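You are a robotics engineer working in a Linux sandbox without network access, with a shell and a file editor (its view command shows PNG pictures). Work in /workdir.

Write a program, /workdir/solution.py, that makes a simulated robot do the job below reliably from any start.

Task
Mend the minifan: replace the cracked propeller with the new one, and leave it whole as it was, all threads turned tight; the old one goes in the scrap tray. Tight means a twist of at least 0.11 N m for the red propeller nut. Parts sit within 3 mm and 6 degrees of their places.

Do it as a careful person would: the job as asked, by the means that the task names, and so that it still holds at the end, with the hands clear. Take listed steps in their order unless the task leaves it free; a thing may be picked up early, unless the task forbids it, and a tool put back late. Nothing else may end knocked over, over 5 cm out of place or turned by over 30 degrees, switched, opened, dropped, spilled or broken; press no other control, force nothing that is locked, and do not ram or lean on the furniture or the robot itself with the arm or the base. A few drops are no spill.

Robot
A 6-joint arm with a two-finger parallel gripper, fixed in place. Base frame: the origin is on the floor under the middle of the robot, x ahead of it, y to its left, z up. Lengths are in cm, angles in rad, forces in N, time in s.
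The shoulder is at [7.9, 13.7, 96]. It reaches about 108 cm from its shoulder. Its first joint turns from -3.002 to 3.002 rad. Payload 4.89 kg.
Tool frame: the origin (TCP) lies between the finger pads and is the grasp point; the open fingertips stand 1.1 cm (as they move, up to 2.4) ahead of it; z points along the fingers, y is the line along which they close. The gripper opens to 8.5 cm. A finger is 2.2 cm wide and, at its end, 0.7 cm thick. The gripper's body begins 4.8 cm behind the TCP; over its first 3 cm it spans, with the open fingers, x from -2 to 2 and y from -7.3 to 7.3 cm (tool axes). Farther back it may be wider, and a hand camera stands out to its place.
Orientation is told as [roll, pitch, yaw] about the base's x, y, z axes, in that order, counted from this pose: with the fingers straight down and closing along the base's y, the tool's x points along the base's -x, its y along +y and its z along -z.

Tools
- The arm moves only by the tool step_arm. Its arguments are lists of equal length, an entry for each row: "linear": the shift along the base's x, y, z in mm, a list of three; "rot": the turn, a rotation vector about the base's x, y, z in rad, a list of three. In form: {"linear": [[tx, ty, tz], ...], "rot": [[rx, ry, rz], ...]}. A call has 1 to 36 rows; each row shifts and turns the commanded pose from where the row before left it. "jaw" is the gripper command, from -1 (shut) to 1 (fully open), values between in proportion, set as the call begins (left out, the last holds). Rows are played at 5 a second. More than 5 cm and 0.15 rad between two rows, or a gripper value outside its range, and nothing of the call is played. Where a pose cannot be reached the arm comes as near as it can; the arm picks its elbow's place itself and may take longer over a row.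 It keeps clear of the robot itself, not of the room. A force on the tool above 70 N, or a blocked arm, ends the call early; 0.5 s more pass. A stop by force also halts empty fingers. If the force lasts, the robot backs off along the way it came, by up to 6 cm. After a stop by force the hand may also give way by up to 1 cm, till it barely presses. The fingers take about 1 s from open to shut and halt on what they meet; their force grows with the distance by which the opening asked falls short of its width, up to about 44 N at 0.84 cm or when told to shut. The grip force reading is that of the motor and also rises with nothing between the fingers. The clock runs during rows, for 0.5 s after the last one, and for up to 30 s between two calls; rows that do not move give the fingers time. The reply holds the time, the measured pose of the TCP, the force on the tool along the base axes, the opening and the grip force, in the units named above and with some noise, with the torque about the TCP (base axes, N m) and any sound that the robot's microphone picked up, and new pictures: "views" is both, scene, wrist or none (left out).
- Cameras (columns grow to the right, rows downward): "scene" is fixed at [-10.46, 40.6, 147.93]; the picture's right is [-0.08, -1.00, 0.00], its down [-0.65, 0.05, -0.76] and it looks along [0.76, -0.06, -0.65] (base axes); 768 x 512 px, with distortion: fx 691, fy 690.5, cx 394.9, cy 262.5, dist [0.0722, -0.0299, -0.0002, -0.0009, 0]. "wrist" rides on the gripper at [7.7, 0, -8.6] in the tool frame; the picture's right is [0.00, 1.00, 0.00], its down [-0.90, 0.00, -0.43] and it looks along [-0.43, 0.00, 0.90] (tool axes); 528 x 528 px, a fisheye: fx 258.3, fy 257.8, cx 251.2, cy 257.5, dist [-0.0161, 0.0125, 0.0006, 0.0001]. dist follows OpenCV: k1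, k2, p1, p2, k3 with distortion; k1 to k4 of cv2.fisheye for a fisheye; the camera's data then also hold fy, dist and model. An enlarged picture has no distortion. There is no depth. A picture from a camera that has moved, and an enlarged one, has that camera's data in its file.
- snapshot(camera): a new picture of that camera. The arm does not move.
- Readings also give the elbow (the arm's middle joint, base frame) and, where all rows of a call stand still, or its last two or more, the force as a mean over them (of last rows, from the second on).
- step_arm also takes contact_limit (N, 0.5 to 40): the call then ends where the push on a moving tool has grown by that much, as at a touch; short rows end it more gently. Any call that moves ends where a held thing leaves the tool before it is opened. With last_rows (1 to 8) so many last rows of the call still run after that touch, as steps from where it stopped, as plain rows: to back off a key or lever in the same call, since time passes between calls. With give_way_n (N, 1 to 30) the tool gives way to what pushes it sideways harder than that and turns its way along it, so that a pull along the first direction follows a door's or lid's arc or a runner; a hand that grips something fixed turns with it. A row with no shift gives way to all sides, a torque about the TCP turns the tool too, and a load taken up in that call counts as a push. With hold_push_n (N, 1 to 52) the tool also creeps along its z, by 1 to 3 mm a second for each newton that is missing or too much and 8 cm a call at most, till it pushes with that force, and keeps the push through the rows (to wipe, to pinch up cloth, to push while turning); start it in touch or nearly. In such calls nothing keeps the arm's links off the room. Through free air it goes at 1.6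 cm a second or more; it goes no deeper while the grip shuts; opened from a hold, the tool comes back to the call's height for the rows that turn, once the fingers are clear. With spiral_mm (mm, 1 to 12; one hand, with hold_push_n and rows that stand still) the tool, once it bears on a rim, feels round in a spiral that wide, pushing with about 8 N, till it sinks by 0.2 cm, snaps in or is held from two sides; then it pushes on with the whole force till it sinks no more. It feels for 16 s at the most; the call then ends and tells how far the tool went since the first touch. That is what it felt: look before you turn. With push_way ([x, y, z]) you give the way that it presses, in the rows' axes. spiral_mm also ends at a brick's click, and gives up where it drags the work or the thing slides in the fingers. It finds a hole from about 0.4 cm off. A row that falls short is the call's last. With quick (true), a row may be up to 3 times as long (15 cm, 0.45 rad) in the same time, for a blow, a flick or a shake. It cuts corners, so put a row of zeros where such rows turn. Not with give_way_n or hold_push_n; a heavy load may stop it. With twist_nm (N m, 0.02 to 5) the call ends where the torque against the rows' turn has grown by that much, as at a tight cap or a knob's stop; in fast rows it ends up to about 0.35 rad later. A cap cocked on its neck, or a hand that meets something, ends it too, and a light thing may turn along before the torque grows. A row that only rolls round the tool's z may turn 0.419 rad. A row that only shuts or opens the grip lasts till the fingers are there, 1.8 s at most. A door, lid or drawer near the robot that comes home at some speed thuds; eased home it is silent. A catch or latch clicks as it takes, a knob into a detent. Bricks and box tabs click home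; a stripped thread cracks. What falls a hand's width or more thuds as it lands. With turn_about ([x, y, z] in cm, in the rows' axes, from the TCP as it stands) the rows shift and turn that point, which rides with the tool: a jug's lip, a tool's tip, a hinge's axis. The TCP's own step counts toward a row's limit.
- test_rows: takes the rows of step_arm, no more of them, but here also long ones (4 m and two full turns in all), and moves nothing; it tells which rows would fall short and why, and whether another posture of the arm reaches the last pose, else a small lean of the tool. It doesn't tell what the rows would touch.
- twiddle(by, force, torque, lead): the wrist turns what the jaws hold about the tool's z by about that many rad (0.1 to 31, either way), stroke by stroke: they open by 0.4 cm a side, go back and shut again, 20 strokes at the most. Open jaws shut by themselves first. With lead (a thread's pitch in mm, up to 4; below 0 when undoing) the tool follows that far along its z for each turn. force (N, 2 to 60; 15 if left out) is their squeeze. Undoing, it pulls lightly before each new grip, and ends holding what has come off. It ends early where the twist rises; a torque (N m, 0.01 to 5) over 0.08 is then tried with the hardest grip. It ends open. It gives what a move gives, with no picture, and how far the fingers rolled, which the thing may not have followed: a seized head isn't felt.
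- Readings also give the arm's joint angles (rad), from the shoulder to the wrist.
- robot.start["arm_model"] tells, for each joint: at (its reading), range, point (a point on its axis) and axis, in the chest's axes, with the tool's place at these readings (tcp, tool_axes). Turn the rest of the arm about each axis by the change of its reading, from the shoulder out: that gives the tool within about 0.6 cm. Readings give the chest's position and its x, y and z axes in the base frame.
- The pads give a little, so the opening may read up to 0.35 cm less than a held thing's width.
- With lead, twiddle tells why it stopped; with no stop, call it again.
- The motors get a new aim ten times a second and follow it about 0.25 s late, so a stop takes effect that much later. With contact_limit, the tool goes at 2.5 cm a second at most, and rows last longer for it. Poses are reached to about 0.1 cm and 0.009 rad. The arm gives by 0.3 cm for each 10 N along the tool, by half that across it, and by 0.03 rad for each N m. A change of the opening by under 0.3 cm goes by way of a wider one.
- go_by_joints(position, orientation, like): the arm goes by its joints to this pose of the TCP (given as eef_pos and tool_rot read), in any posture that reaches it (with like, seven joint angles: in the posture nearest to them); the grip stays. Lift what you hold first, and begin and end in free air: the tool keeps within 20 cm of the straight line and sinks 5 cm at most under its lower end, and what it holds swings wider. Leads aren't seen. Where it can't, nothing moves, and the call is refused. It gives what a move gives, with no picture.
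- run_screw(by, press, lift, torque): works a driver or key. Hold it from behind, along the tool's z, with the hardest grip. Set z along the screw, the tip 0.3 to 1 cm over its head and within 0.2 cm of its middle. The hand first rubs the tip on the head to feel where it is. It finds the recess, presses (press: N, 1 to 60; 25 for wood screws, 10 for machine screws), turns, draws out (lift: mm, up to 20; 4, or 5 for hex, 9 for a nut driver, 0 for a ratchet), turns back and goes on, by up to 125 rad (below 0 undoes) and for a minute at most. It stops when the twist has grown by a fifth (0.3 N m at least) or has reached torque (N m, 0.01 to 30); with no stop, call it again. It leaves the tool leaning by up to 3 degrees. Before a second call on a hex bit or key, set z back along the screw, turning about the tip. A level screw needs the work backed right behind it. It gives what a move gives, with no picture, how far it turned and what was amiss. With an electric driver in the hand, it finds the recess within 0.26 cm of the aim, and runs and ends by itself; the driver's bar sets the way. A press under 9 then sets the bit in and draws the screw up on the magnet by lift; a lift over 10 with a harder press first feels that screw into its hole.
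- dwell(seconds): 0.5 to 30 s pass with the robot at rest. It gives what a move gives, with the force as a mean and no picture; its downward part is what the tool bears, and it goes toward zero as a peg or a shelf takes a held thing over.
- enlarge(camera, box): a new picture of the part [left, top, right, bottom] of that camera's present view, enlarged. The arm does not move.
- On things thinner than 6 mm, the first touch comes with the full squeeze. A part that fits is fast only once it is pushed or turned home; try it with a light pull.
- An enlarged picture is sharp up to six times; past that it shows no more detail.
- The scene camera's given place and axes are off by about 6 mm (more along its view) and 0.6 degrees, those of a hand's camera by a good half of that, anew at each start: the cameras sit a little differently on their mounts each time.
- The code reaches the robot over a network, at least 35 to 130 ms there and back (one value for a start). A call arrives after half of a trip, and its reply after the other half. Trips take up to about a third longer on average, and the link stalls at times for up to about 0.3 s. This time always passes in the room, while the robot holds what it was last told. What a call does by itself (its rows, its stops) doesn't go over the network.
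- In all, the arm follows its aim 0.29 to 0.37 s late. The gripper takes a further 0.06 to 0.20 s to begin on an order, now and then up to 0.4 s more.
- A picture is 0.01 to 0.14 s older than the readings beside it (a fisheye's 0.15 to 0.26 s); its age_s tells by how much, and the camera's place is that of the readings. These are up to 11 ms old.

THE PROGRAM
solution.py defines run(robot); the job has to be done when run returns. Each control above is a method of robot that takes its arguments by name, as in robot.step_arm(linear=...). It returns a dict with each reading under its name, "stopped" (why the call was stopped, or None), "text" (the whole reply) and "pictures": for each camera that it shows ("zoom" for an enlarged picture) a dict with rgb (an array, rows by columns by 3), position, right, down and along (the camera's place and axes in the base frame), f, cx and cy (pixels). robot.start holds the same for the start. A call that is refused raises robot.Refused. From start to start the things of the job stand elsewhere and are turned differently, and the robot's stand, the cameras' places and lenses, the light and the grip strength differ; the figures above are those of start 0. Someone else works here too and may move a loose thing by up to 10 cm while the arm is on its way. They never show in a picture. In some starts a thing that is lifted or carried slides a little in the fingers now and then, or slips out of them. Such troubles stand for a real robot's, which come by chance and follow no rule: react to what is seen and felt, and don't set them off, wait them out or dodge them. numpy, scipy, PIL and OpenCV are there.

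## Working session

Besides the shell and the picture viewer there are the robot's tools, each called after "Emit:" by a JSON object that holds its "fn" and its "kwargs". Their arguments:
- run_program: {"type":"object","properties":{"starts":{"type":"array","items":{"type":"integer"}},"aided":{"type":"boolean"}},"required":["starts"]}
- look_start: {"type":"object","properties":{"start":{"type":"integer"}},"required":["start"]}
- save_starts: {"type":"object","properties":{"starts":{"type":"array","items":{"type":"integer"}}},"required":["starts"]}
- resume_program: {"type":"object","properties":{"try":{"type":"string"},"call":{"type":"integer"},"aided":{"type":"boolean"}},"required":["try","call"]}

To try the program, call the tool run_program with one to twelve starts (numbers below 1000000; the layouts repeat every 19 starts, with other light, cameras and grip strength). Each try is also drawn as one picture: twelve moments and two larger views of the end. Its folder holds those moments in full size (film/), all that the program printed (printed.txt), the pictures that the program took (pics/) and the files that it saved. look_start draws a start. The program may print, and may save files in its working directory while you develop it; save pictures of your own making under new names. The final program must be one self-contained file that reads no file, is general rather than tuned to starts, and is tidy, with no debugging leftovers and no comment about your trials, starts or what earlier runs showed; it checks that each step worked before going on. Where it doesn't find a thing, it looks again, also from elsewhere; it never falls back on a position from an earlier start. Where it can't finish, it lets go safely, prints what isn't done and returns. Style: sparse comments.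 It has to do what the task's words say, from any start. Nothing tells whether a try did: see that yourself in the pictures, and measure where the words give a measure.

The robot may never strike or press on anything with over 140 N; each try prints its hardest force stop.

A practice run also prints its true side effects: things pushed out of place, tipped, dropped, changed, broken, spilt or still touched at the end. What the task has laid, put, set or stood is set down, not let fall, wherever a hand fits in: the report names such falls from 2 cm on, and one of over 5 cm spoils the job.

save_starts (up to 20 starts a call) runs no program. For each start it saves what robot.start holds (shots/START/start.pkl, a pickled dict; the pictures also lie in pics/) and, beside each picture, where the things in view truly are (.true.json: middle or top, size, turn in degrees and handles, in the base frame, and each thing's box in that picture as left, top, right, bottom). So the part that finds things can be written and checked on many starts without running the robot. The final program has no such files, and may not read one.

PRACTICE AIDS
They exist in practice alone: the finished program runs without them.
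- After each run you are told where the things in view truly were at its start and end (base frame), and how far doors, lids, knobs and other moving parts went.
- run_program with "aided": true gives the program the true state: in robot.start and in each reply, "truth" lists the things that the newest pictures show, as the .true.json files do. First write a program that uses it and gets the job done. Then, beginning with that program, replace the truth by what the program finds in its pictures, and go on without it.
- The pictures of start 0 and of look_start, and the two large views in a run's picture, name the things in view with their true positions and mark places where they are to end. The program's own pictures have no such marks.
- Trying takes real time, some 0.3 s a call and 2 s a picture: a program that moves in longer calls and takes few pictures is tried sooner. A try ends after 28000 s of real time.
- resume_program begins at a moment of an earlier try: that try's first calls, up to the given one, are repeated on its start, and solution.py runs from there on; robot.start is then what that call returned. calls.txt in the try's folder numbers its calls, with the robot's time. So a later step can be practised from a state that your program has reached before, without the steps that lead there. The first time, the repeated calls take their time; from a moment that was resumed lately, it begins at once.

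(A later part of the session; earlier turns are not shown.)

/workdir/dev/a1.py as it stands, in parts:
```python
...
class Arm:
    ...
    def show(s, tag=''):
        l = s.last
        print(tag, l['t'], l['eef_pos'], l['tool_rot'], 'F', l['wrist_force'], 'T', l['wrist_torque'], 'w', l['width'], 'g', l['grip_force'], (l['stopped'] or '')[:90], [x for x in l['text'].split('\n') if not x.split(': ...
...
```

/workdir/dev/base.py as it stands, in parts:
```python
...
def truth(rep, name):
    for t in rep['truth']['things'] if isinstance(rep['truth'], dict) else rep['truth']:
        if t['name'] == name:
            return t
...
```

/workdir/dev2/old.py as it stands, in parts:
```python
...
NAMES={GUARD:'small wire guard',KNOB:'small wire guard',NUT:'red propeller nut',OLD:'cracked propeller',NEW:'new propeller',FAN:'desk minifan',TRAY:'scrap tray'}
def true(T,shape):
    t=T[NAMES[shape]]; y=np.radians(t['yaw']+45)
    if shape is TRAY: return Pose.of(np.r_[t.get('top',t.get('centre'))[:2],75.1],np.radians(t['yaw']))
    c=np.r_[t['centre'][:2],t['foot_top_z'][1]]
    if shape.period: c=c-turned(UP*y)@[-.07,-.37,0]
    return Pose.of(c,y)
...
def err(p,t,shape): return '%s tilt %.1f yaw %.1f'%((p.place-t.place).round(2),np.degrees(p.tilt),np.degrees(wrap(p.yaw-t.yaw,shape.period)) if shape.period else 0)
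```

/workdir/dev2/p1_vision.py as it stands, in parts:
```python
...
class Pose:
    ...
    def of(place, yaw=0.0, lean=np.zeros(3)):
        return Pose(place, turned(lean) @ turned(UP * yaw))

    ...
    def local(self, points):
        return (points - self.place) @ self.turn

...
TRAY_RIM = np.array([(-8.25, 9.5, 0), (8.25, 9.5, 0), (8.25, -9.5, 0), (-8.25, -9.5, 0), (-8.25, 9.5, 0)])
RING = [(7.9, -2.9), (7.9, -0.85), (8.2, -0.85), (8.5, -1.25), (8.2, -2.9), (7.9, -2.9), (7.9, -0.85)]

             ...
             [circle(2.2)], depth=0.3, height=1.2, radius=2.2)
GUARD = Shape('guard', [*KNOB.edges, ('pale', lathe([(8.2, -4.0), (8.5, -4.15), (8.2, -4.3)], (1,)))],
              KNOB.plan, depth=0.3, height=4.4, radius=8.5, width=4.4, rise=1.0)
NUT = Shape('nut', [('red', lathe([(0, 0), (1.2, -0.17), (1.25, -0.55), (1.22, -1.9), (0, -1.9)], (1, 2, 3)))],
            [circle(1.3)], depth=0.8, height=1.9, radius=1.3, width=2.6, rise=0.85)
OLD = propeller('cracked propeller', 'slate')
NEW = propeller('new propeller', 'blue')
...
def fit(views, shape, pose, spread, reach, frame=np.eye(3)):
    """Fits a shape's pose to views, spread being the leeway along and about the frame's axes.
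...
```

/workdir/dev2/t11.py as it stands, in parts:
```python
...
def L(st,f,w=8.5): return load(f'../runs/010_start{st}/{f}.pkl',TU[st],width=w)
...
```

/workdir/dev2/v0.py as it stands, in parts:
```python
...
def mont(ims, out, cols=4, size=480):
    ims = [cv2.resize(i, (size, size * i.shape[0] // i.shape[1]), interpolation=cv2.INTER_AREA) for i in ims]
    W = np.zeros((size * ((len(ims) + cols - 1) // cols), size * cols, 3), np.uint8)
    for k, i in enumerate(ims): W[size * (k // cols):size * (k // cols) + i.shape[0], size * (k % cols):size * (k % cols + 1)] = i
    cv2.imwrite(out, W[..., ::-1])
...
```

View /tmp/m1.png

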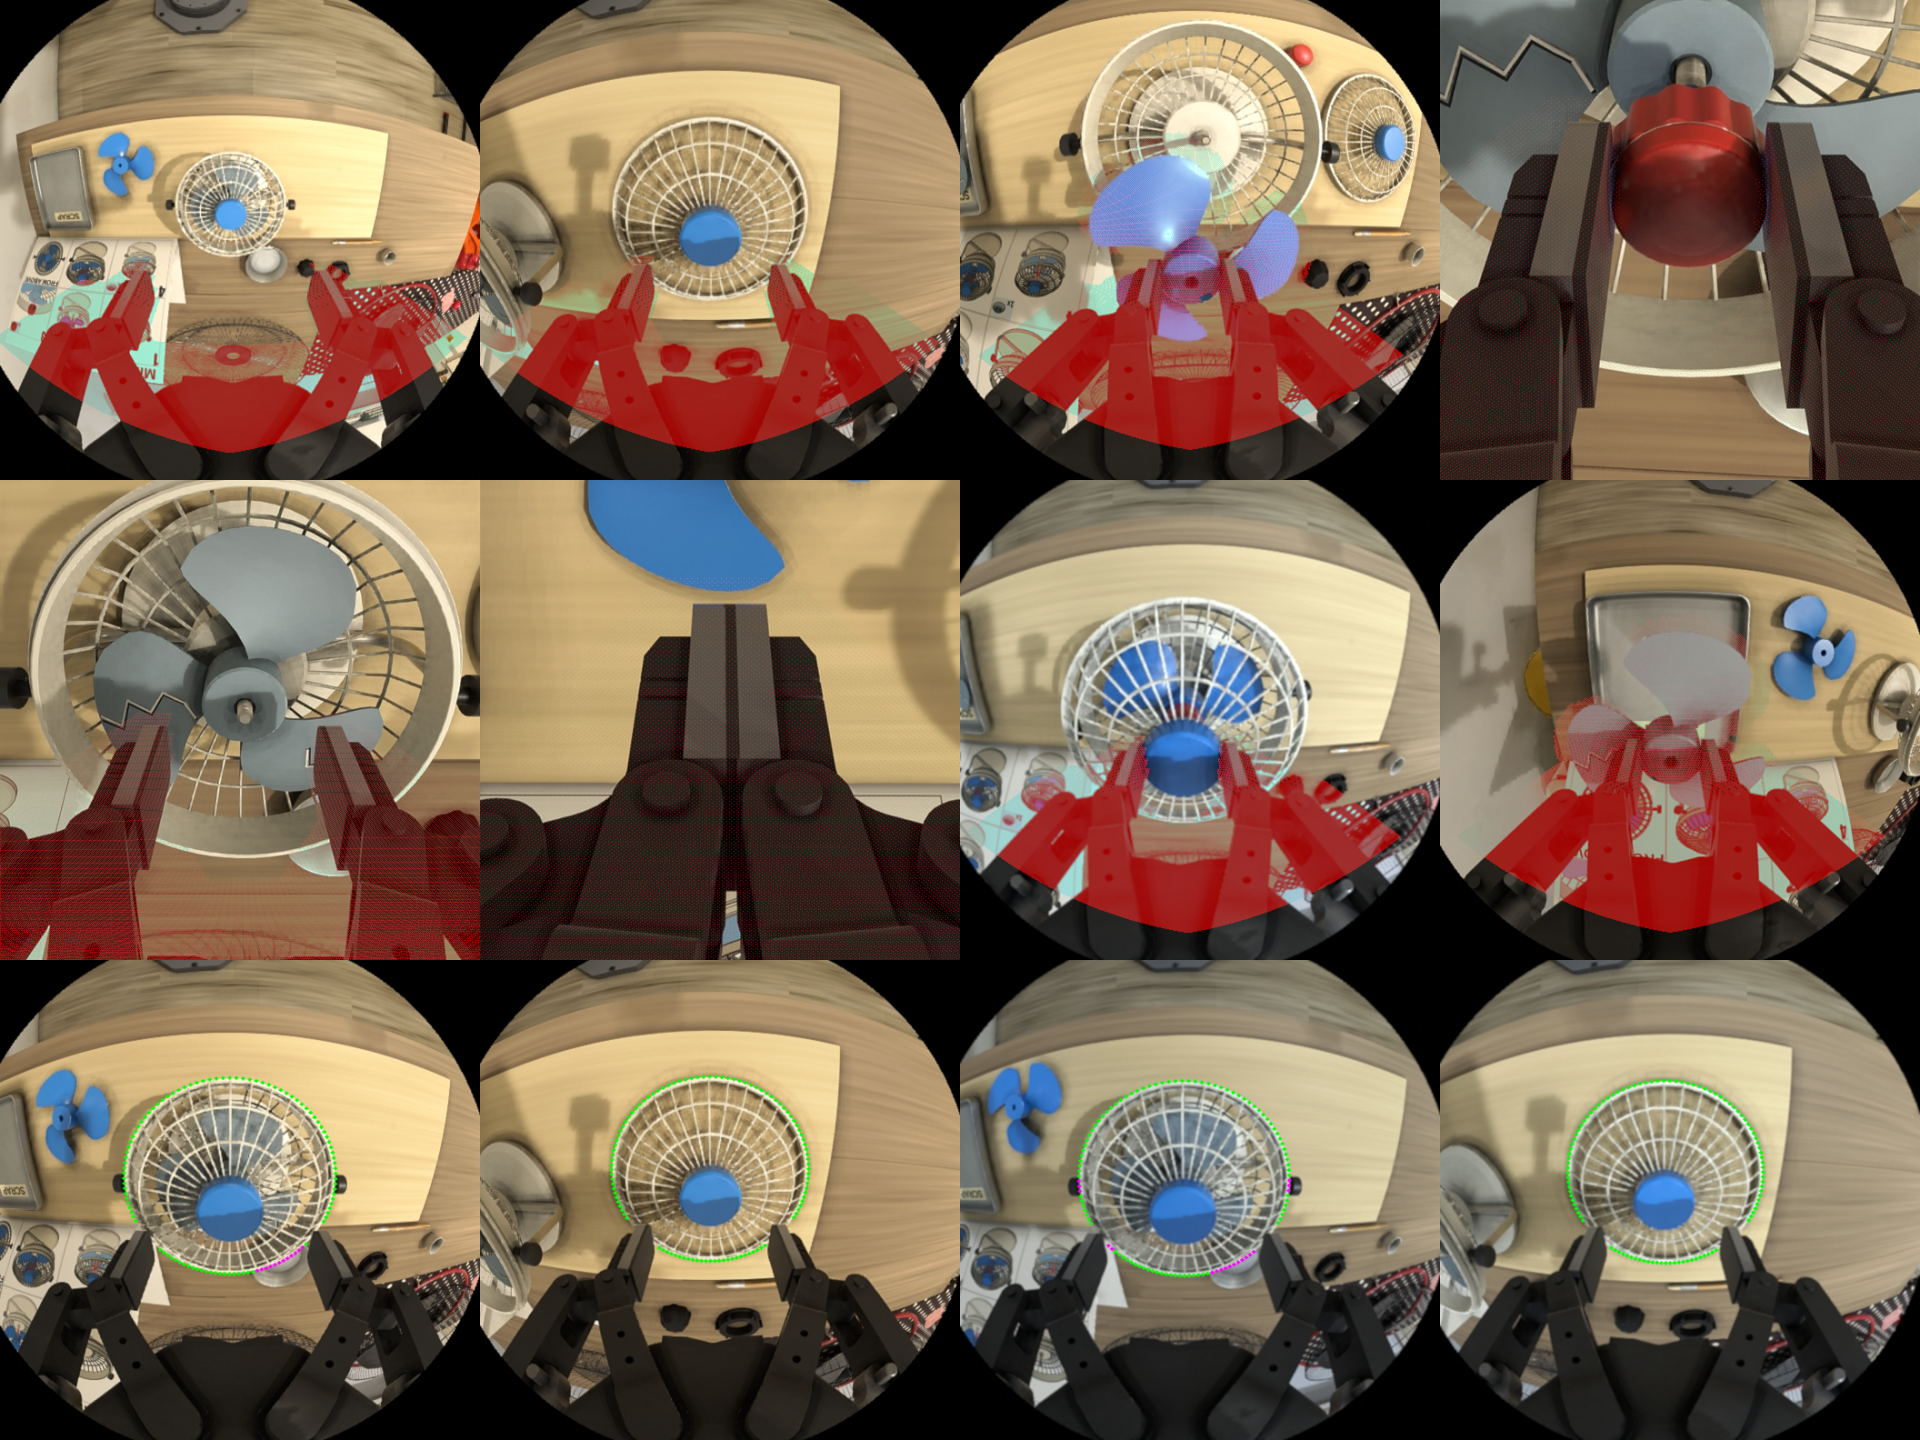

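```bash
cd /workdir/dev2; python - <<'E'
s=open('p1_vision.py').read()
s=s.replace("RING = [(7.9, -2.9), (7.9, -0.85), (8.2, -0.85), (8.5, -1.25), (8.2, -2.9), (7.9, -2.9), (7.9, -0.85)]","RING = [(7.77, -2.66), (7.85, -0.55), (8.2, -0.55), (8.47, -1.1), (8.2, -2.66), (7.77, -2.66), (7.85, -0.55)]")
s=s.replace("[(8.2, -4.0), (8.5, -4.15), (8.2, -4.3)]","[(8.3, -3.4), (8.6, -3.47), (8.3, -3.55)]")
s=s.replace("(1.2, -0.17), (1.25, -0.55), (1.22, -1.9)","(1.19, -0.13), (1.26, -0.55), (1.22, -1.9)")
open('p1_vision.py','w').write(s)
E
cat > t13.py <<'E'
from t11 import *
import os
rng=np.random.default_rng(0); ims=[]
SH={'small':GUARD,'red':NUT,'cracked':OLD,'new':NEW}
for st in (1,2):
  for f in sorted(glob.glob(f'../runs/010_start{st}/*.pkl')):
    n=os.path.basename(f)[:-4]; key=n.split('_')[-1]
    if key not in SH or 'top' in n: continue
    sh=SH[key]; held='held' in n; v=L(st,n,sh.width if held else sh.width+1.6); t=true(v.truth,sh)
    if (t.place-v.hand.place)[2]<-8: continue
    out=[]
    for k in range(3):
        d=rng.normal(0,.25,3)*([1,.1,1] if held else [1,1,0]); p0=Pose.of(t.place+v.hand.turn@d,t.yaw+rng.normal(0,.03))
        p,q=fit([v],sh,p0,[.4,.05,.4,.01,.1,.05] if held else [1,1,1e-3,1e-3,1e-3,.2],.9,v.hand.turn)
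        out.append(p.place)
    print(st,n.ljust(20),err(p,t,sh),'q %.2f'%q,'scatter',np.std(out,0).max().round(3),v.hand.local(p.place).round(2),v.truth[NAMES[sh]]['tilt'])
    if 'held_b' in n: ims.append(show(v,sh,p))
mont(ims,'/tmp/m1.png',4,480)
E
python t13.py
```

```text
1 013_pre_small        [-0.02 -0.07 -0.  ] tilt 0.0 yaw 0.0 q 0.53 scatter 0.0 [-0.04 -0.   -4.69] 0
1 014_held_a_small     [ 0.06  0.06 -0.18] tilt 2.1 yaw 0.0 q 0.57 scatter 0.061 [-0.02  0.01 -1.23] 0
1 015_held_b_small     [ 0.   -0.03 -0.07] tilt 1.7 yaw 0.0 q 0.57 scatter 0.083 [-0.19  0.04 -1.05] 1
1 018_pre_red          [-0.05 -0.09 -0.  ] tilt 0.0 yaw 0.0 q 0.96 scatter 0.001 [-0.15  0.08 -4.39] 0
1 019_held_a_red       [ 0.06  0.1  -0.17] tilt 1.2 yaw 0.0 q 0.97 scatter 0.01 [ 0.17 -0.02 -1.37] 1
1 020_held_b_red       [ 0.09  0.05 -0.19] tilt 0.8 yaw 0.0 q 0.95 scatter 0.029 [ 0.18 -0.02 -1.37] 1
1 024_pre_cracked      [ 0.   -0.01 -0.  ] tilt 0.0 yaw -0.1 q 0.96 scatter 0.0 [ 0.01  0.1  -4.94] 0
1 025_held_a_cracked   [-0.03 -0.06  0.09] tilt 0.8 yaw -0.1 q 0.79 scatter 0.074 [-0.13  0.01 -1.25] 0
1 026_held_b_cracked   [ 0.07  0.01 -0.19] tilt 0.1 yaw 0.1 q 0.70 scatter 0.066 [-0.    0.02 -1.48] 1
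1 033_pre_new          [ 0.06 -0.1  -0.  ] tilt 0.0 yaw 0.1 q 0.96 scatter 0.0 [-0.14 -0.11 -5.01] 0
1 034_held_a_new       [ 0.   -0.03 -0.01] tilt 1.4 yaw -0.1 q 0.61 scatter 0.039 [-0.12 -0.03 -1.43] 0
1 040_pre_new          [ 0.02 -0.04 -0.  ] tilt 0.0 yaw -0.3 q 0.97 scatter 0.0 [-0.13  0.2  -5.02] 0
1 041_held_a_new       [-0.01 -0.04  0.03] tilt 0.7 yaw -0.1 q 0.57 scatter 0.177 [-0.05 -0.   -1.36] 0
1 047_pre_new          [-0.   -0.06 -0.  ] tilt 0.0 yaw -0.2 q 0.96 scatter 0.0 [ 0.08  0.11 -4.83] 0
1 048_held_a_new       [ 0.04  0.06 -0.14] tilt 1.6 yaw -0.4 q 0.53 scatter 0.076 [ 0.04  0.04 -1.58] 0
1 049_held_b_new       [ 0.16  0.12 -0.49] tilt 1.3 yaw -0.4 q 0.57 scatter 0.225 [ 0.16  0.02 -1.75] 1
1 053_held_c_new       [ 0.04  0.01 -0.13] tilt 0.1 yaw 0.0 q 0.61 scatter 0.091 [ 0.04  0.01 -1.57] 0
1 058_pre_red          [ 0.04 -0.05  0.  ] tilt 0.0 yaw 0.0 q 0.90 scatter 0.001 [-0.49 -0.05 -5.88] 0
1 059_held_a_red       [ 0.03  0.05 -0.1 ] tilt 1.6 yaw 0.0 q 0.80 scatter 0.024 [ 0.07  0.01 -1.07] 0
1 060_held_b_red       [ 0.06  0.05 -0.11] tilt 0.3 yaw 0.0 q 0.98 scatter 0.028 [ 0.12 -0.02 -1.1 ] 0
1 061_held_c_red       [-0.12 -0.04 -0.16] tilt 1.3 yaw 0.0 q 0.93 scatter 0.033 [ 0.14 -0.01 -1.13] 0
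1 062_held_d_red       [-0.08 -0.02 -0.1 ] tilt 0.2 yaw 0.0 q 0.95 scatter 0.012 [ 0.05 -0.01 -1.05] 1
1 066_pre_small        [ 0.01 -0.03 -0.  ] tilt 0.0 yaw 0.0 q 0.60 scatter 0.0 [-0.13  0.02 -4.45] 0
1 067_held_a_small     [0.05 0.05 0.28] tilt 10.3 yaw 0.0 q 0.54 scatter 0.243 [ 0.06  0.06 -0.65] 0
1 068_held_b_small     [ 0.09  0.07 -0.28] tilt 2.3 yaw 0.0 q 0.57 scatter 0.032 [ 0.08  0.02 -1.09] 0
2 013_pre_small        [ 0.   -0.03  0.  ] tilt 0.0 yaw 0.0 q 0.53 scatter 0.0 [ 0.03  0.12 -4.56] 0
2 014_held_a_small     [ 0.12  0.08 -0.21] tilt 2.5 yaw 0.0 q 0.57 scatter 0.049 [ 0.15  0.02 -1.2 ] 0
2 015_held_b_small     [ 0.03 -0.01 -0.11] tilt 2.3 yaw 0.0 q 0.57 scatter 0.023 [ 0.01  0.03 -1.05] 1
2 018_pre_red          [-0.02 -0.04  0.  ] tilt 0.0 yaw 0.0 q 0.93 scatter 0.0 [ 0.07  0.24 -4.33] 0
2 019_held_a_red       [ 0.02  0.01 -0.17] tilt 1.1 yaw 0.0 q 0.88 scatter 0.045 [ 0.02  0.02 -1.07] 1
2 020_held_b_red       [ 0.02  0.01 -0.16] tilt 1.6 yaw 0.0 q 0.83 scatter 0.03 [ 0.02  0.02 -1.11] 0
2 024_pre_cracked      [ 0.08 -0.07  0.  ] tilt 0.0 yaw -0.2 q 0.94 scatter 0.0 [-0.4  -0.34 -4.81] 0
2 025_held_a_cracked   [-0.07 -0.05  0.09] tilt 0.2 yaw 0.0 q 0.66 scatter 0.115 [-0.2   0.   -1.37] 0
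2 026_held_b_cracked   [-0.06  0.   -0.03] tilt 0.5 yaw 0.7 q 0.66 scatter 0.067 [-0.11  0.03 -1.52] 0
2 033_pre_new          [-0.08 -0.07  0.  ] tilt 0.0 yaw 0.5 q 0.98 scatter 0.0 [-0.04 -0.1  -4.7 ] 0
2 034_held_a_new       [-0.05 -0.08  0.18] tilt 3.1 yaw 0.1 q 0.22 scatter 0.267 [-0.06  0.   -1.4 ] 0
2 035_held_b_new       [-0.01  0.04  0.12] tilt 1.0 yaw 1.6 q 0.31 scatter 0.084 [ 0.02  0.04 -1.41] 0
2 039_held_c_new       [ 0.02  0.02 -0.19] tilt 1.2 yaw -0.7 q 0.31 scatter 0.124 [ 0.09  0.05 -1.75] 0
2 044_pre_red          [-0.04 -0.08 -0.  ] tilt 0.0 yaw 0.0 q 0.90 scatter 0.001 [ 0.04  0.07 -4.02] 0
2 045_held_a_red       [ 0.08  0.06 -0.18] tilt 0.6 yaw 0.0 q 0.72 scatter 0.04 [ 0.1   0.02 -1.17] 0
2 046_held_b_red       [ 0.1   0.14 -0.25] tilt 0.5 yaw 0.0 q 0.86 scatter 0.022 [ 0.13 -0.01 -0.82] 0
2 047_held_c_red       [-0.18 -0.13 -0.19] tilt 1.2 yaw 0.0 q 0.95 scatter 0.032 [ 0.16 -0.01 -0.83] 0
2 048_held_d_red       [-0.02 -0.06  0.01] tilt 1.1 yaw 0.0 q 0.93 scatter 0.036 [-0.08 -0.01 -0.61] 0
2 052_pre_small        [-0.05 -0.   -0.  ] tilt 0.0 yaw 0.0 q 0.57 scatter 0.001 [-0.1  -0.09 -4.51] 0
2 053_held_a_small     [0.17 0.19 0.07] tilt 10.0 yaw 0.0 q 0.61 scatter 0.11 [ 0.27 -0.   -0.88] 0
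2 054_held_b_small     [-0.01  0.01 -0.17] tilt 2.7 yaw 0.0 q 0.61 scatter 0.077 [-0.05  0.02 -0.99] 0
```

```bash
cd /workdir; ls; ls dev dev2 runs; wc -l dev2/p1_vision.py dev/a1.py; cat dev2/p1_vision.py
```

```text
dev
dev2
pics
runs
shots
solution.py
start0
dev:
a1.py
base.py
e1.py
e2.py
e3.py
e4.py
e5.py
e6.py
e7.py
e8.py
lg.py
mont.py
pm.py
vis.py

dev2:
blade.npy
mount1.npy
mount2.npy
old.py
p1_vision.py
t1.py
t10.py
t11.py
t12.py
t13.py
t2.py
t3.py
t4.py
t5.py
t6.py
t7.py
t8.py
t9.py
v0.py

runs:
002_start0
003_start0
004_start0
005_start0
006_start0
007_start0
008_start0
009_start0
010_start1
010_start2
  373 dev2/p1_vision.py
  209 dev/a1.py
  582 total
"""Replaces the cracked propeller of a minifan. Lengths are in cm, angles in rad."""
from dataclasses import dataclass

import cv2
import numpy as np
from scipy import ndimage
from scipy.spatial.transform import Rotation

UP = np.array([0.0, 0.0, 1.0])


class Mishap(Exception):
    """A step went wrong and has to be begun again."""


# ---------------------------------------------------------------- geometry

def unit(vectors):
    return vectors / (np.linalg.norm(vectors, axis=-1, keepdims=True) + 1e-12)


def flat(vectors):
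    return vectors * [1, 1, 0]


def span(a, b):
    return np.linalg.norm(flat(a - b), axis=-1)


def heading(angle):
    return np.stack([np.cos(angle), np.sin(angle), np.zeros_like(angle)], -1)


def wrap(angle, period=2 * np.pi):
    return (angle + period / 2) % period - period / 2


def turned(vector):
    return Rotation.from_rotvec(vector).as_matrix()


def lean_of(axis):
    """The rotation vector that tips the vertical onto an axis."""
    about = np.cross(UP, axis)
    return unit(about) * np.arctan2(np.linalg.norm(about), axis[2])


class Pose:
    def __init__(self, place, turn=np.eye(3)):
        self.place, self.turn = np.array(place, float), turn

    @staticmethod
    def of(place, yaw=0.0, lean=np.zeros(3)):
        return Pose(place, turned(lean) @ turned(UP * yaw))

    def __call__(self, points):
        return points @ self.turn.T + self.place

    def __matmul__(self, other):
        return Pose(self(other.place), self.turn @ other.turn)

    def local(self, points):
        return (points - self.place) @ self.turn

    def inverse(self):
        return Pose(-self.place @ self.turn, self.turn.T)

    @property
    def axis(self):
        return self.turn[:, 2]

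    @property
    def lean(self):
        return lean_of(self.axis)

    @property
    def tilt(self):
        return np.linalg.norm(self.lean)

    @property
    def yaw(self):
        x, y, _ = turned(-self.lean) @ self.turn[:, 0]
        return np.arctan2(y, x)


# ---------------------------------------------------------------- the things
# A shape's origin is the middle of its top. An edge point holds its place,
# its tangent and the normals of the two faces that meet there.

def circle(radius, count=48):
    return radius * heading(np.linspace(0, 2 * np.pi, count, endpoint=False))


def lathe(profile, corners, count=72):
    """The edges at some corners of a round part's (radius, height) profile."""
    out, profile = circle(1, count), np.array(profile, float)
    normals = [dr * UP - dz * out for dr, dz in unit(np.diff(profile, axis=0))]
    return np.concatenate([
        np.stack([profile[i, 0] * out + profile[i, 1] * UP, np.cross(UP, out), normals[i - 1], normals[i]], 1)
        for i in corners])


def sheet(outline, shares):
    """The edges of a thin sheet with a clockwise outline."""
    steps = np.diff(outline, axis=0)
    along = unit(steps)
    out = unit(np.cross(UP, along))
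    top = np.cross(along, out)
    return np.concatenate([np.stack([outline[:-1] + share * steps, along, out / 1e3 + top, out / 1e3 - top], 1)
                           for share in shares])


@dataclass(eq=False)
class Shape:
    name: str
    edges: list             # pairs of a colour and edge points
    plan: list              # polygons of the view from above
    depth: float            # of that view under the top
    height: float
    radius: float
    period: float = 0.0     # the turn after which it looks the same; 0 for round things
    width: float = 0.0      # between the fingers
    rise: float = 0.0       # of the grasp point over the top

    @property
    def colour(self):
        return self.edges[0][0]

    @property
    def points(self):
        return np.concatenate([edges[:, 0] for _, edges in self.edges])

    def drawn(self, cell, yaw=0.0):
        half = int((np.abs(np.concatenate(self.plan)).max() * 1.42 + 2) / cell)
        mask = np.zeros((2 * half + 1,) * 2, np.uint8)
        for polygon in self.plan:
            corners = (polygon @ turned(UP * yaw).T)[:, :2] / cell + half
            cv2.fillPoly(mask, [np.int32(corners * 16)], 1, shift=4)
        return mask


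BLADE = np.array([
    (-0.48, 1.86, -0.8), (-1.16, 2.65, -0.8), (-2.04, 3.25, -0.83), (-3.13, 3.84, -0.83), (-3.62, 4.3, -0.83),
    (-3.6, 4.62, -0.84), (-3.41, 5.19, -0.92), (-2.87, 5.83, -1.06), (-1.98, 6.33, -1.21), (-0.97, 6.57, -1.36),
    (0.0, 6.65, -1.51), (1.06, 6.56, -1.65), (2.0, 6.26, -1.78), (2.78, 5.75, -1.9), (3.21, 5.12, -2.01),
    (3.52, 4.05, -2.07), (3.37, 3.38, -2.1), (2.96, 2.81, -2.1), (2.25, 2.21, -2.1), (1.4, 1.55, -2.1)])
BLADES = [BLADE @ turned(UP * k * 2 * np.pi / 3).T for k in range(3)]
BLADE_EDGES = np.concatenate([sheet(blade, (0.25, 0.75)) for blade in BLADES])
TRAY_RIM = np.array([(-8.25, 9.5, 0), (8.25, 9.5, 0), (8.25, -9.5, 0), (-8.25, -9.5, 0), (-8.25, 9.5, 0)])
RING = [(7.77, -2.66), (7.85, -0.55), (8.2, -0.55), (8.47, -1.1), (8.2, -2.66), (7.77, -2.66), (7.85, -0.55)]


def propeller(name, colour):
    return Shape(name, [(colour, BLADE_EDGES)], [*BLADES, circle(1.7)], depth=1.4, height=2.4, radius=6.7,
                 period=2 * np.pi / 3, width=3.4, rise=1.52)


KNOB = Shape('guard knob', [('blue', lathe([(0, 0), (2.1, 0), (2.2, -0.1), (2.2, -1.2)], (1, 2)))],
             [circle(2.2)], depth=0.3, height=1.2, radius=2.2)
GUARD = Shape('guard', [*KNOB.edges, ('pale', lathe([(8.3, -3.4), (8.6, -3.47), (8.3, -3.55)], (1,)))],
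              KNOB.plan, depth=0.3, height=4.4, radius=8.5, width=4.4, rise=1.0)
NUT = Shape('nut', [('red', lathe([(0, 0), (1.19, -0.13), (1.26, -0.55), (1.22, -1.9), (0, -1.9)], (1, 2, 3)))],
            [circle(1.3)], depth=0.8, height=1.9, radius=1.3, width=2.6, rise=0.85)
OLD = propeller('cracked propeller', 'slate')
NEW = propeller('new propeller', 'blue')
TRAY = Shape('scrap tray', [('pale', sheet(TRAY_RIM, np.linspace(0.1, 0.9, 24)))], [TRAY_RIM],
             depth=0.3, height=2.2, radius=12.6, period=np.pi)
FAN = Shape('fan', [('pale', lathe(RING, (2, 3, 5), 120))],
            [np.concatenate([circle(8.3), circle(8.3)[:1], circle(7.3)[:1], circle(7.3)[::-1]])],
            depth=1.3, height=11.1, radius=8.5)


# ---------------------------------------------------------------- pictures

def ramp(values, low, high):
    return np.clip((values - low) / (high - low), 0, 1)


def finger_reach(width):
    """How far the fingertips stand ahead of the grasp point."""
    return 2.4 - 1.3 * (max(width - 1.2, 0) / 7.3) ** 2.3


@dataclass
class Tuning:
    """What is learnt about a camera: its error on the mount, and the blueness of the wood and the knob."""
    mount: np.ndarray
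    wood: float = -0.2
    blue: float = 0.5


class View:
    """A picture with its camera and, for the wrist's, the hand and its load."""

    def __init__(self, picture, tuning, hand=None, width=0.0, load=None):
        self.picture, self.tuning, self.hand, self.width, self.load = picture, tuning, hand, width, load
        self.given = Pose(picture['position'], np.array([picture[k] for k in ('right', 'down', 'along')], float).T)
        r, g, b = cv2.split(cv2.GaussianBlur(picture['rgb'].astype(np.float32), (0, 0), 0.8))
        total = r + g + b + 30
        self.blueness, self.redness, self.straw = (2 * b - r - g) / total, (r - g) / total, (2 * g - r - b) / total
        self.light = np.log(total)

    @property
    def camera(self):
        return self.given @ Pose(self.tuning.mount[:3], turned(self.tuning.mount[3:]))

    def project(self, points):
        lens = self.picture
        x, y, z = np.moveaxis(self.camera.local(points), -1, 0)
        if lens.get('model') == 'fisheye':
            radius = np.hypot(x, y) + 1e-9
            angle = np.arctan2(radius, z)
            scale = np.where(angle < 1.12, angle * np.polyval([*lens['dist'][::-1], 1], angle ** 2), 9) / radius
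        else:
            z = np.maximum(z, 1e-3)
            k1, k2 = lens['dist'][:2] if lens.get('model') == 'radial' else (0, 0)
            square = np.minimum((x * x + y * y) / z ** 2, 1)
            scale = (1 + k1 * square + k2 * square ** 2) / z
        return np.stack([lens['cx'] + lens['f'] * x * scale, lens['cy'] + lens.get('fy', lens['f']) * y * scale], -1)

    def hidden(self, points):
        """Which points lie behind the hand or its load."""
        if self.hand is None:
            return np.zeros(points.shape[:-1], bool)
        eye, ends = self.hand.local(self.camera.place), self.hand.local(points)
        hidden = np.zeros(points.shape[:-1], bool)
        for plane in (-2.0, -1.2, -0.4, 0.4, 1.2):
            share = (plane - eye[0]) / np.maximum(ends[..., :1] - eye[0], plane - eye[0])
            x, y, z = np.moveaxis(eye + share * (ends - eye), -1, 0)
            aside, over = np.abs(y) - self.width / 2, z + finger_reach(self.width)
            pad = (x > -1.25) & (aside > -0.15) & (over > -0.2)
            link = (x > -2.05) & (z > np.clip(1.6 - 1.5 * aside, 1.6, 4.4))
            hidden |= (pad | link) & (aside < 1.1 + 0.5 * over)
        if self.load:
            shape, pose = self.load
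            eye, ends = pose.local(self.camera.place), pose.local(points)
            mask = cv2.dilate(shape.drawn(0.2), np.ones((7, 7), np.uint8))
            share = (eye[2] + shape.depth) / np.maximum(eye[2] - ends[..., 2:], 1e-3)
            cells = np.clip((eye + share * (ends - eye)) / 0.2 + len(mask) // 2, 0, len(mask) - 1).astype(int)
            hidden |= mask[cells[..., 1], cells[..., 0]] > 0
        return hidden

    def sample(self, image, points):
        """An image's values at a grid of points, NaN where they aren't seen."""
        pixels = np.clip(self.project(points), -9, 9999).astype(np.float32)
        values = cv2.remap(image, pixels, None, cv2.INTER_LINEAR, borderValue=np.nan)
        return np.where(self.hidden(points), np.nan, values)

    def tint(self, colour):
        if colour == 'red':
            return self.redness * 2.5
        return (self.blueness - self.tuning.wood) / (self.tuning.blue - self.tuning.wood)


# Per colour: the least step of tint at an edge, where the tint sets in, and where it gives out.
COLOURS = {'blue': (0.2, (0.55, 0.8), (8, 9)), 'red': (0.2, (0.4, 0.7), (8, 9)),
           'slate': (0.07, (0.24, 0.36), (0.62, 0.8)), 'pale': (0.04, (0.03, 0.14), (0.4, 0.6))}


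def likeness(tint, colour):
    _, onset, end = COLOURS[colour]
    return ramp(tint, *onset) - ramp(tint, *end)


def measure(view, colour, edges, pose, reach):
    """Seeks a model's outline in a view: its points, normals, offsets, whether found, and a pixel's size."""
    points = pose(edges[:, 0])
    tangents, first, second = np.moveaxis(edges[:, 1:] @ pose.turn.T, 1, 0)
    sight = points - view.camera.place
    pixel = np.median(np.linalg.norm(sight, axis=1)) / view.picture['f']
    normals = unit(np.cross(tangents, sight))
    normals *= np.sign(np.sum(normals * (first + second), 1))[:, None]
    step = max(0.6 * pixel, reach / 25)
    count = int(reach / step) + 2
    offsets = step * np.arange(-count - 3, count + 4)
    tint = view.sample(view.tint(colour), points[:, None] + normals[:, None] * offsets[:, None])
    outline = np.sum(first * sight, 1) * np.sum(second * sight, 1) < 0
    seen = outline & np.isfinite(tint[:, count:count + 7]).all(1)
    tint, offsets = tint[seen], offsets[3:-3]
    drop = np.nan_to_num(tint[:, :-6] - tint[:, 6:])
    fitting = np.nan_to_num(likeness(tint[:, :-6], colour)) > (0 if colour != 'pale' else -1)
    peak = np.clip(np.argmax(np.minimum(drop, 6 * COLOURS[colour][0]) * fitting
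                             * np.exp(-0.5 * (offsets / (count * step)) ** 2), 1), 1, len(offsets) - 2)
    rows = np.arange(len(peak))
    near = np.clip(peak[:, None] + np.arange(-4, 5), 0, len(offsets) - 1)
    weights = np.maximum(drop[rows[:, None], near] - 0.6 * drop[rows[:, None], near].max(1, keepdims=True), 1e-9)
    found = (drop[rows, peak] > COLOURS[colour][0]) & fitting[rows, peak]
    return points[seen], normals[seen], np.sum(weights * offsets[near], 1) / weights.sum(1), found, pixel


def robust_step(slopes, offsets, weights, scale, spread, drift):
    """A least-squares step that discounts stray edges; spread and drift describe the prior."""
    prior = 1 / np.asarray(spread) ** 2
    step = np.zeros(len(prior))
    for width in (3, 1, 0.5, 0.35, 0.35, 0.35):
        trust = weights / (1 + ((offsets - slopes @ step) / (scale * width)) ** 2) ** 2
        step = np.linalg.solve(slopes.T @ (slopes * trust[:, None]) + np.diag(prior),
                               slopes.T @ (trust * offsets) - prior * drift)
    return step


def fit(views, shape, pose, spread, reach, frame=np.eye(3)):
    """Fits a shape's pose to views, spread being the leeway along and about the frame's axes.

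    Gives the pose and the share of its outline that the views bear out.
    """
    drift = np.zeros(6)
    for reach in np.geomspace(reach, 0.15, 5)[[0, 0, 1, 2, 3, 4, 4]]:
        slopes, offsets, weights, matches = [], [], [], []
        for colour, edges in shape.edges:
            match = []
            for view in views:
                points, normals, offset, found, pixel = measure(view, colour, edges, pose, reach)
                slopes.append(np.hstack([normals @ frame, np.cross(points - pose.place, normals) @ frame]))
                offsets.append(offset)
                weights.append(found / (0.04 + 2 * pixel) ** 2)
                match.extend(found & (np.abs(offset) < 0.07 + pixel))
            matches.append(np.sum(match) / max(len(match), 0.2 * len(edges)))
        step = robust_step(np.vstack(slopes), np.hstack(offsets), np.hstack(weights), reach, spread, drift)
        drift += step
        pose = Pose(pose.place + frame @ step[:3], turned(frame @ step[3:]) @ pose.turn)
    return pose, np.mean(matches)


def ground(centre, half, cell, height):
    ticks = np.arange(-half, half + cell / 2, cell)
    x, y = np.meshgrid(centre[0] + ticks, centre[1] + ticks)
    return np.stack([x, y, np.full_like(x, height)], -1)


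def candidates(views, shape, centre, half, tops, count=3):
    """Upright poses at which a shape's plan best matches the views, trying its top at several heights."""
    cell = max(0.25 if shape.radius < 9 else 0.5, half / 160)
    yaws = np.arange(0, shape.period, 0.15) if shape.period else [0.0]
    kernels = []
    for yaw in yaws:
        inside = shape.drawn(cell, yaw)
        gap = ndimage.distance_transform_edt(inside == 0) * cell
        around = (gap > 0.3) & (gap < 1.6)
        kernels.append(np.float32(inside / inside.sum() - around / around.sum()))
    peaks = []
    for top in tops:
        grid = ground(centre, half, cell, top - shape.depth)
        maps = np.array([likeness(view.sample(view.tint(shape.colour), grid), shape.colour) for view in views])
        plan = np.float32((np.nansum(maps, 0) + 0.03) / (np.isfinite(maps).sum(0) + 0.1))
        scores = np.array([cv2.filter2D(plan, -1, kernel) for kernel in kernels])
        best = scores.max(0)
        for i, j in np.argwhere((best > 0.25) & (best == ndimage.maximum_filter(best, int(4 / cell)))):
            peaks.append((best[i, j], Pose.of(grid[i, j] + UP * shape.depth, yaws[scores[:, i, j].argmax()])))
    chosen = []
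    for _, pose in sorted(peaks, key=lambda peak: -peak[0]):
        if len(chosen) < count and all(np.linalg.norm(pose.place - other.place) > 3.5 for other in chosen):
            chosen.append(pose)
    return chosen


def calibrate(views, knob):
    """Finds the knob's place together with the error of the views' common camera mount."""
    tuning, (colour, edges) = views[0].tuning, KNOB.edges[0]
    spread = [9, 9, 9, 0.4, 0.4, 0.4, 0.008, 0.008, 0.008]
    for reach in (1.2, 0.9, 0.5, 0.3, 0.2, 0.15, 0.15):
        slopes, offsets, found = [], [], []
        for view in views:
            points, normals, offset, match, _ = measure(view, colour, edges, Pose(knob), reach)
            camera = view.camera
            slopes.append(np.hstack([normals, -normals @ camera.turn,
                                     np.cross(normals, points - camera.place) @ camera.turn]))
            offsets.append(offset)
            found.append(match)
        offsets, found = np.hstack(offsets), np.hstack(found)
        step = robust_step(np.vstack(slopes), offsets, found / 0.04 ** 2, reach, spread, np.r_[0, 0, 0, tuning.mount])
        knob, tuning.mount = knob + step[:3], tuning.mount + step[3:]
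    return knob, np.sum(found & (np.abs(offsets) < 0.06)) / max(len(found), 20 * len(views))
```

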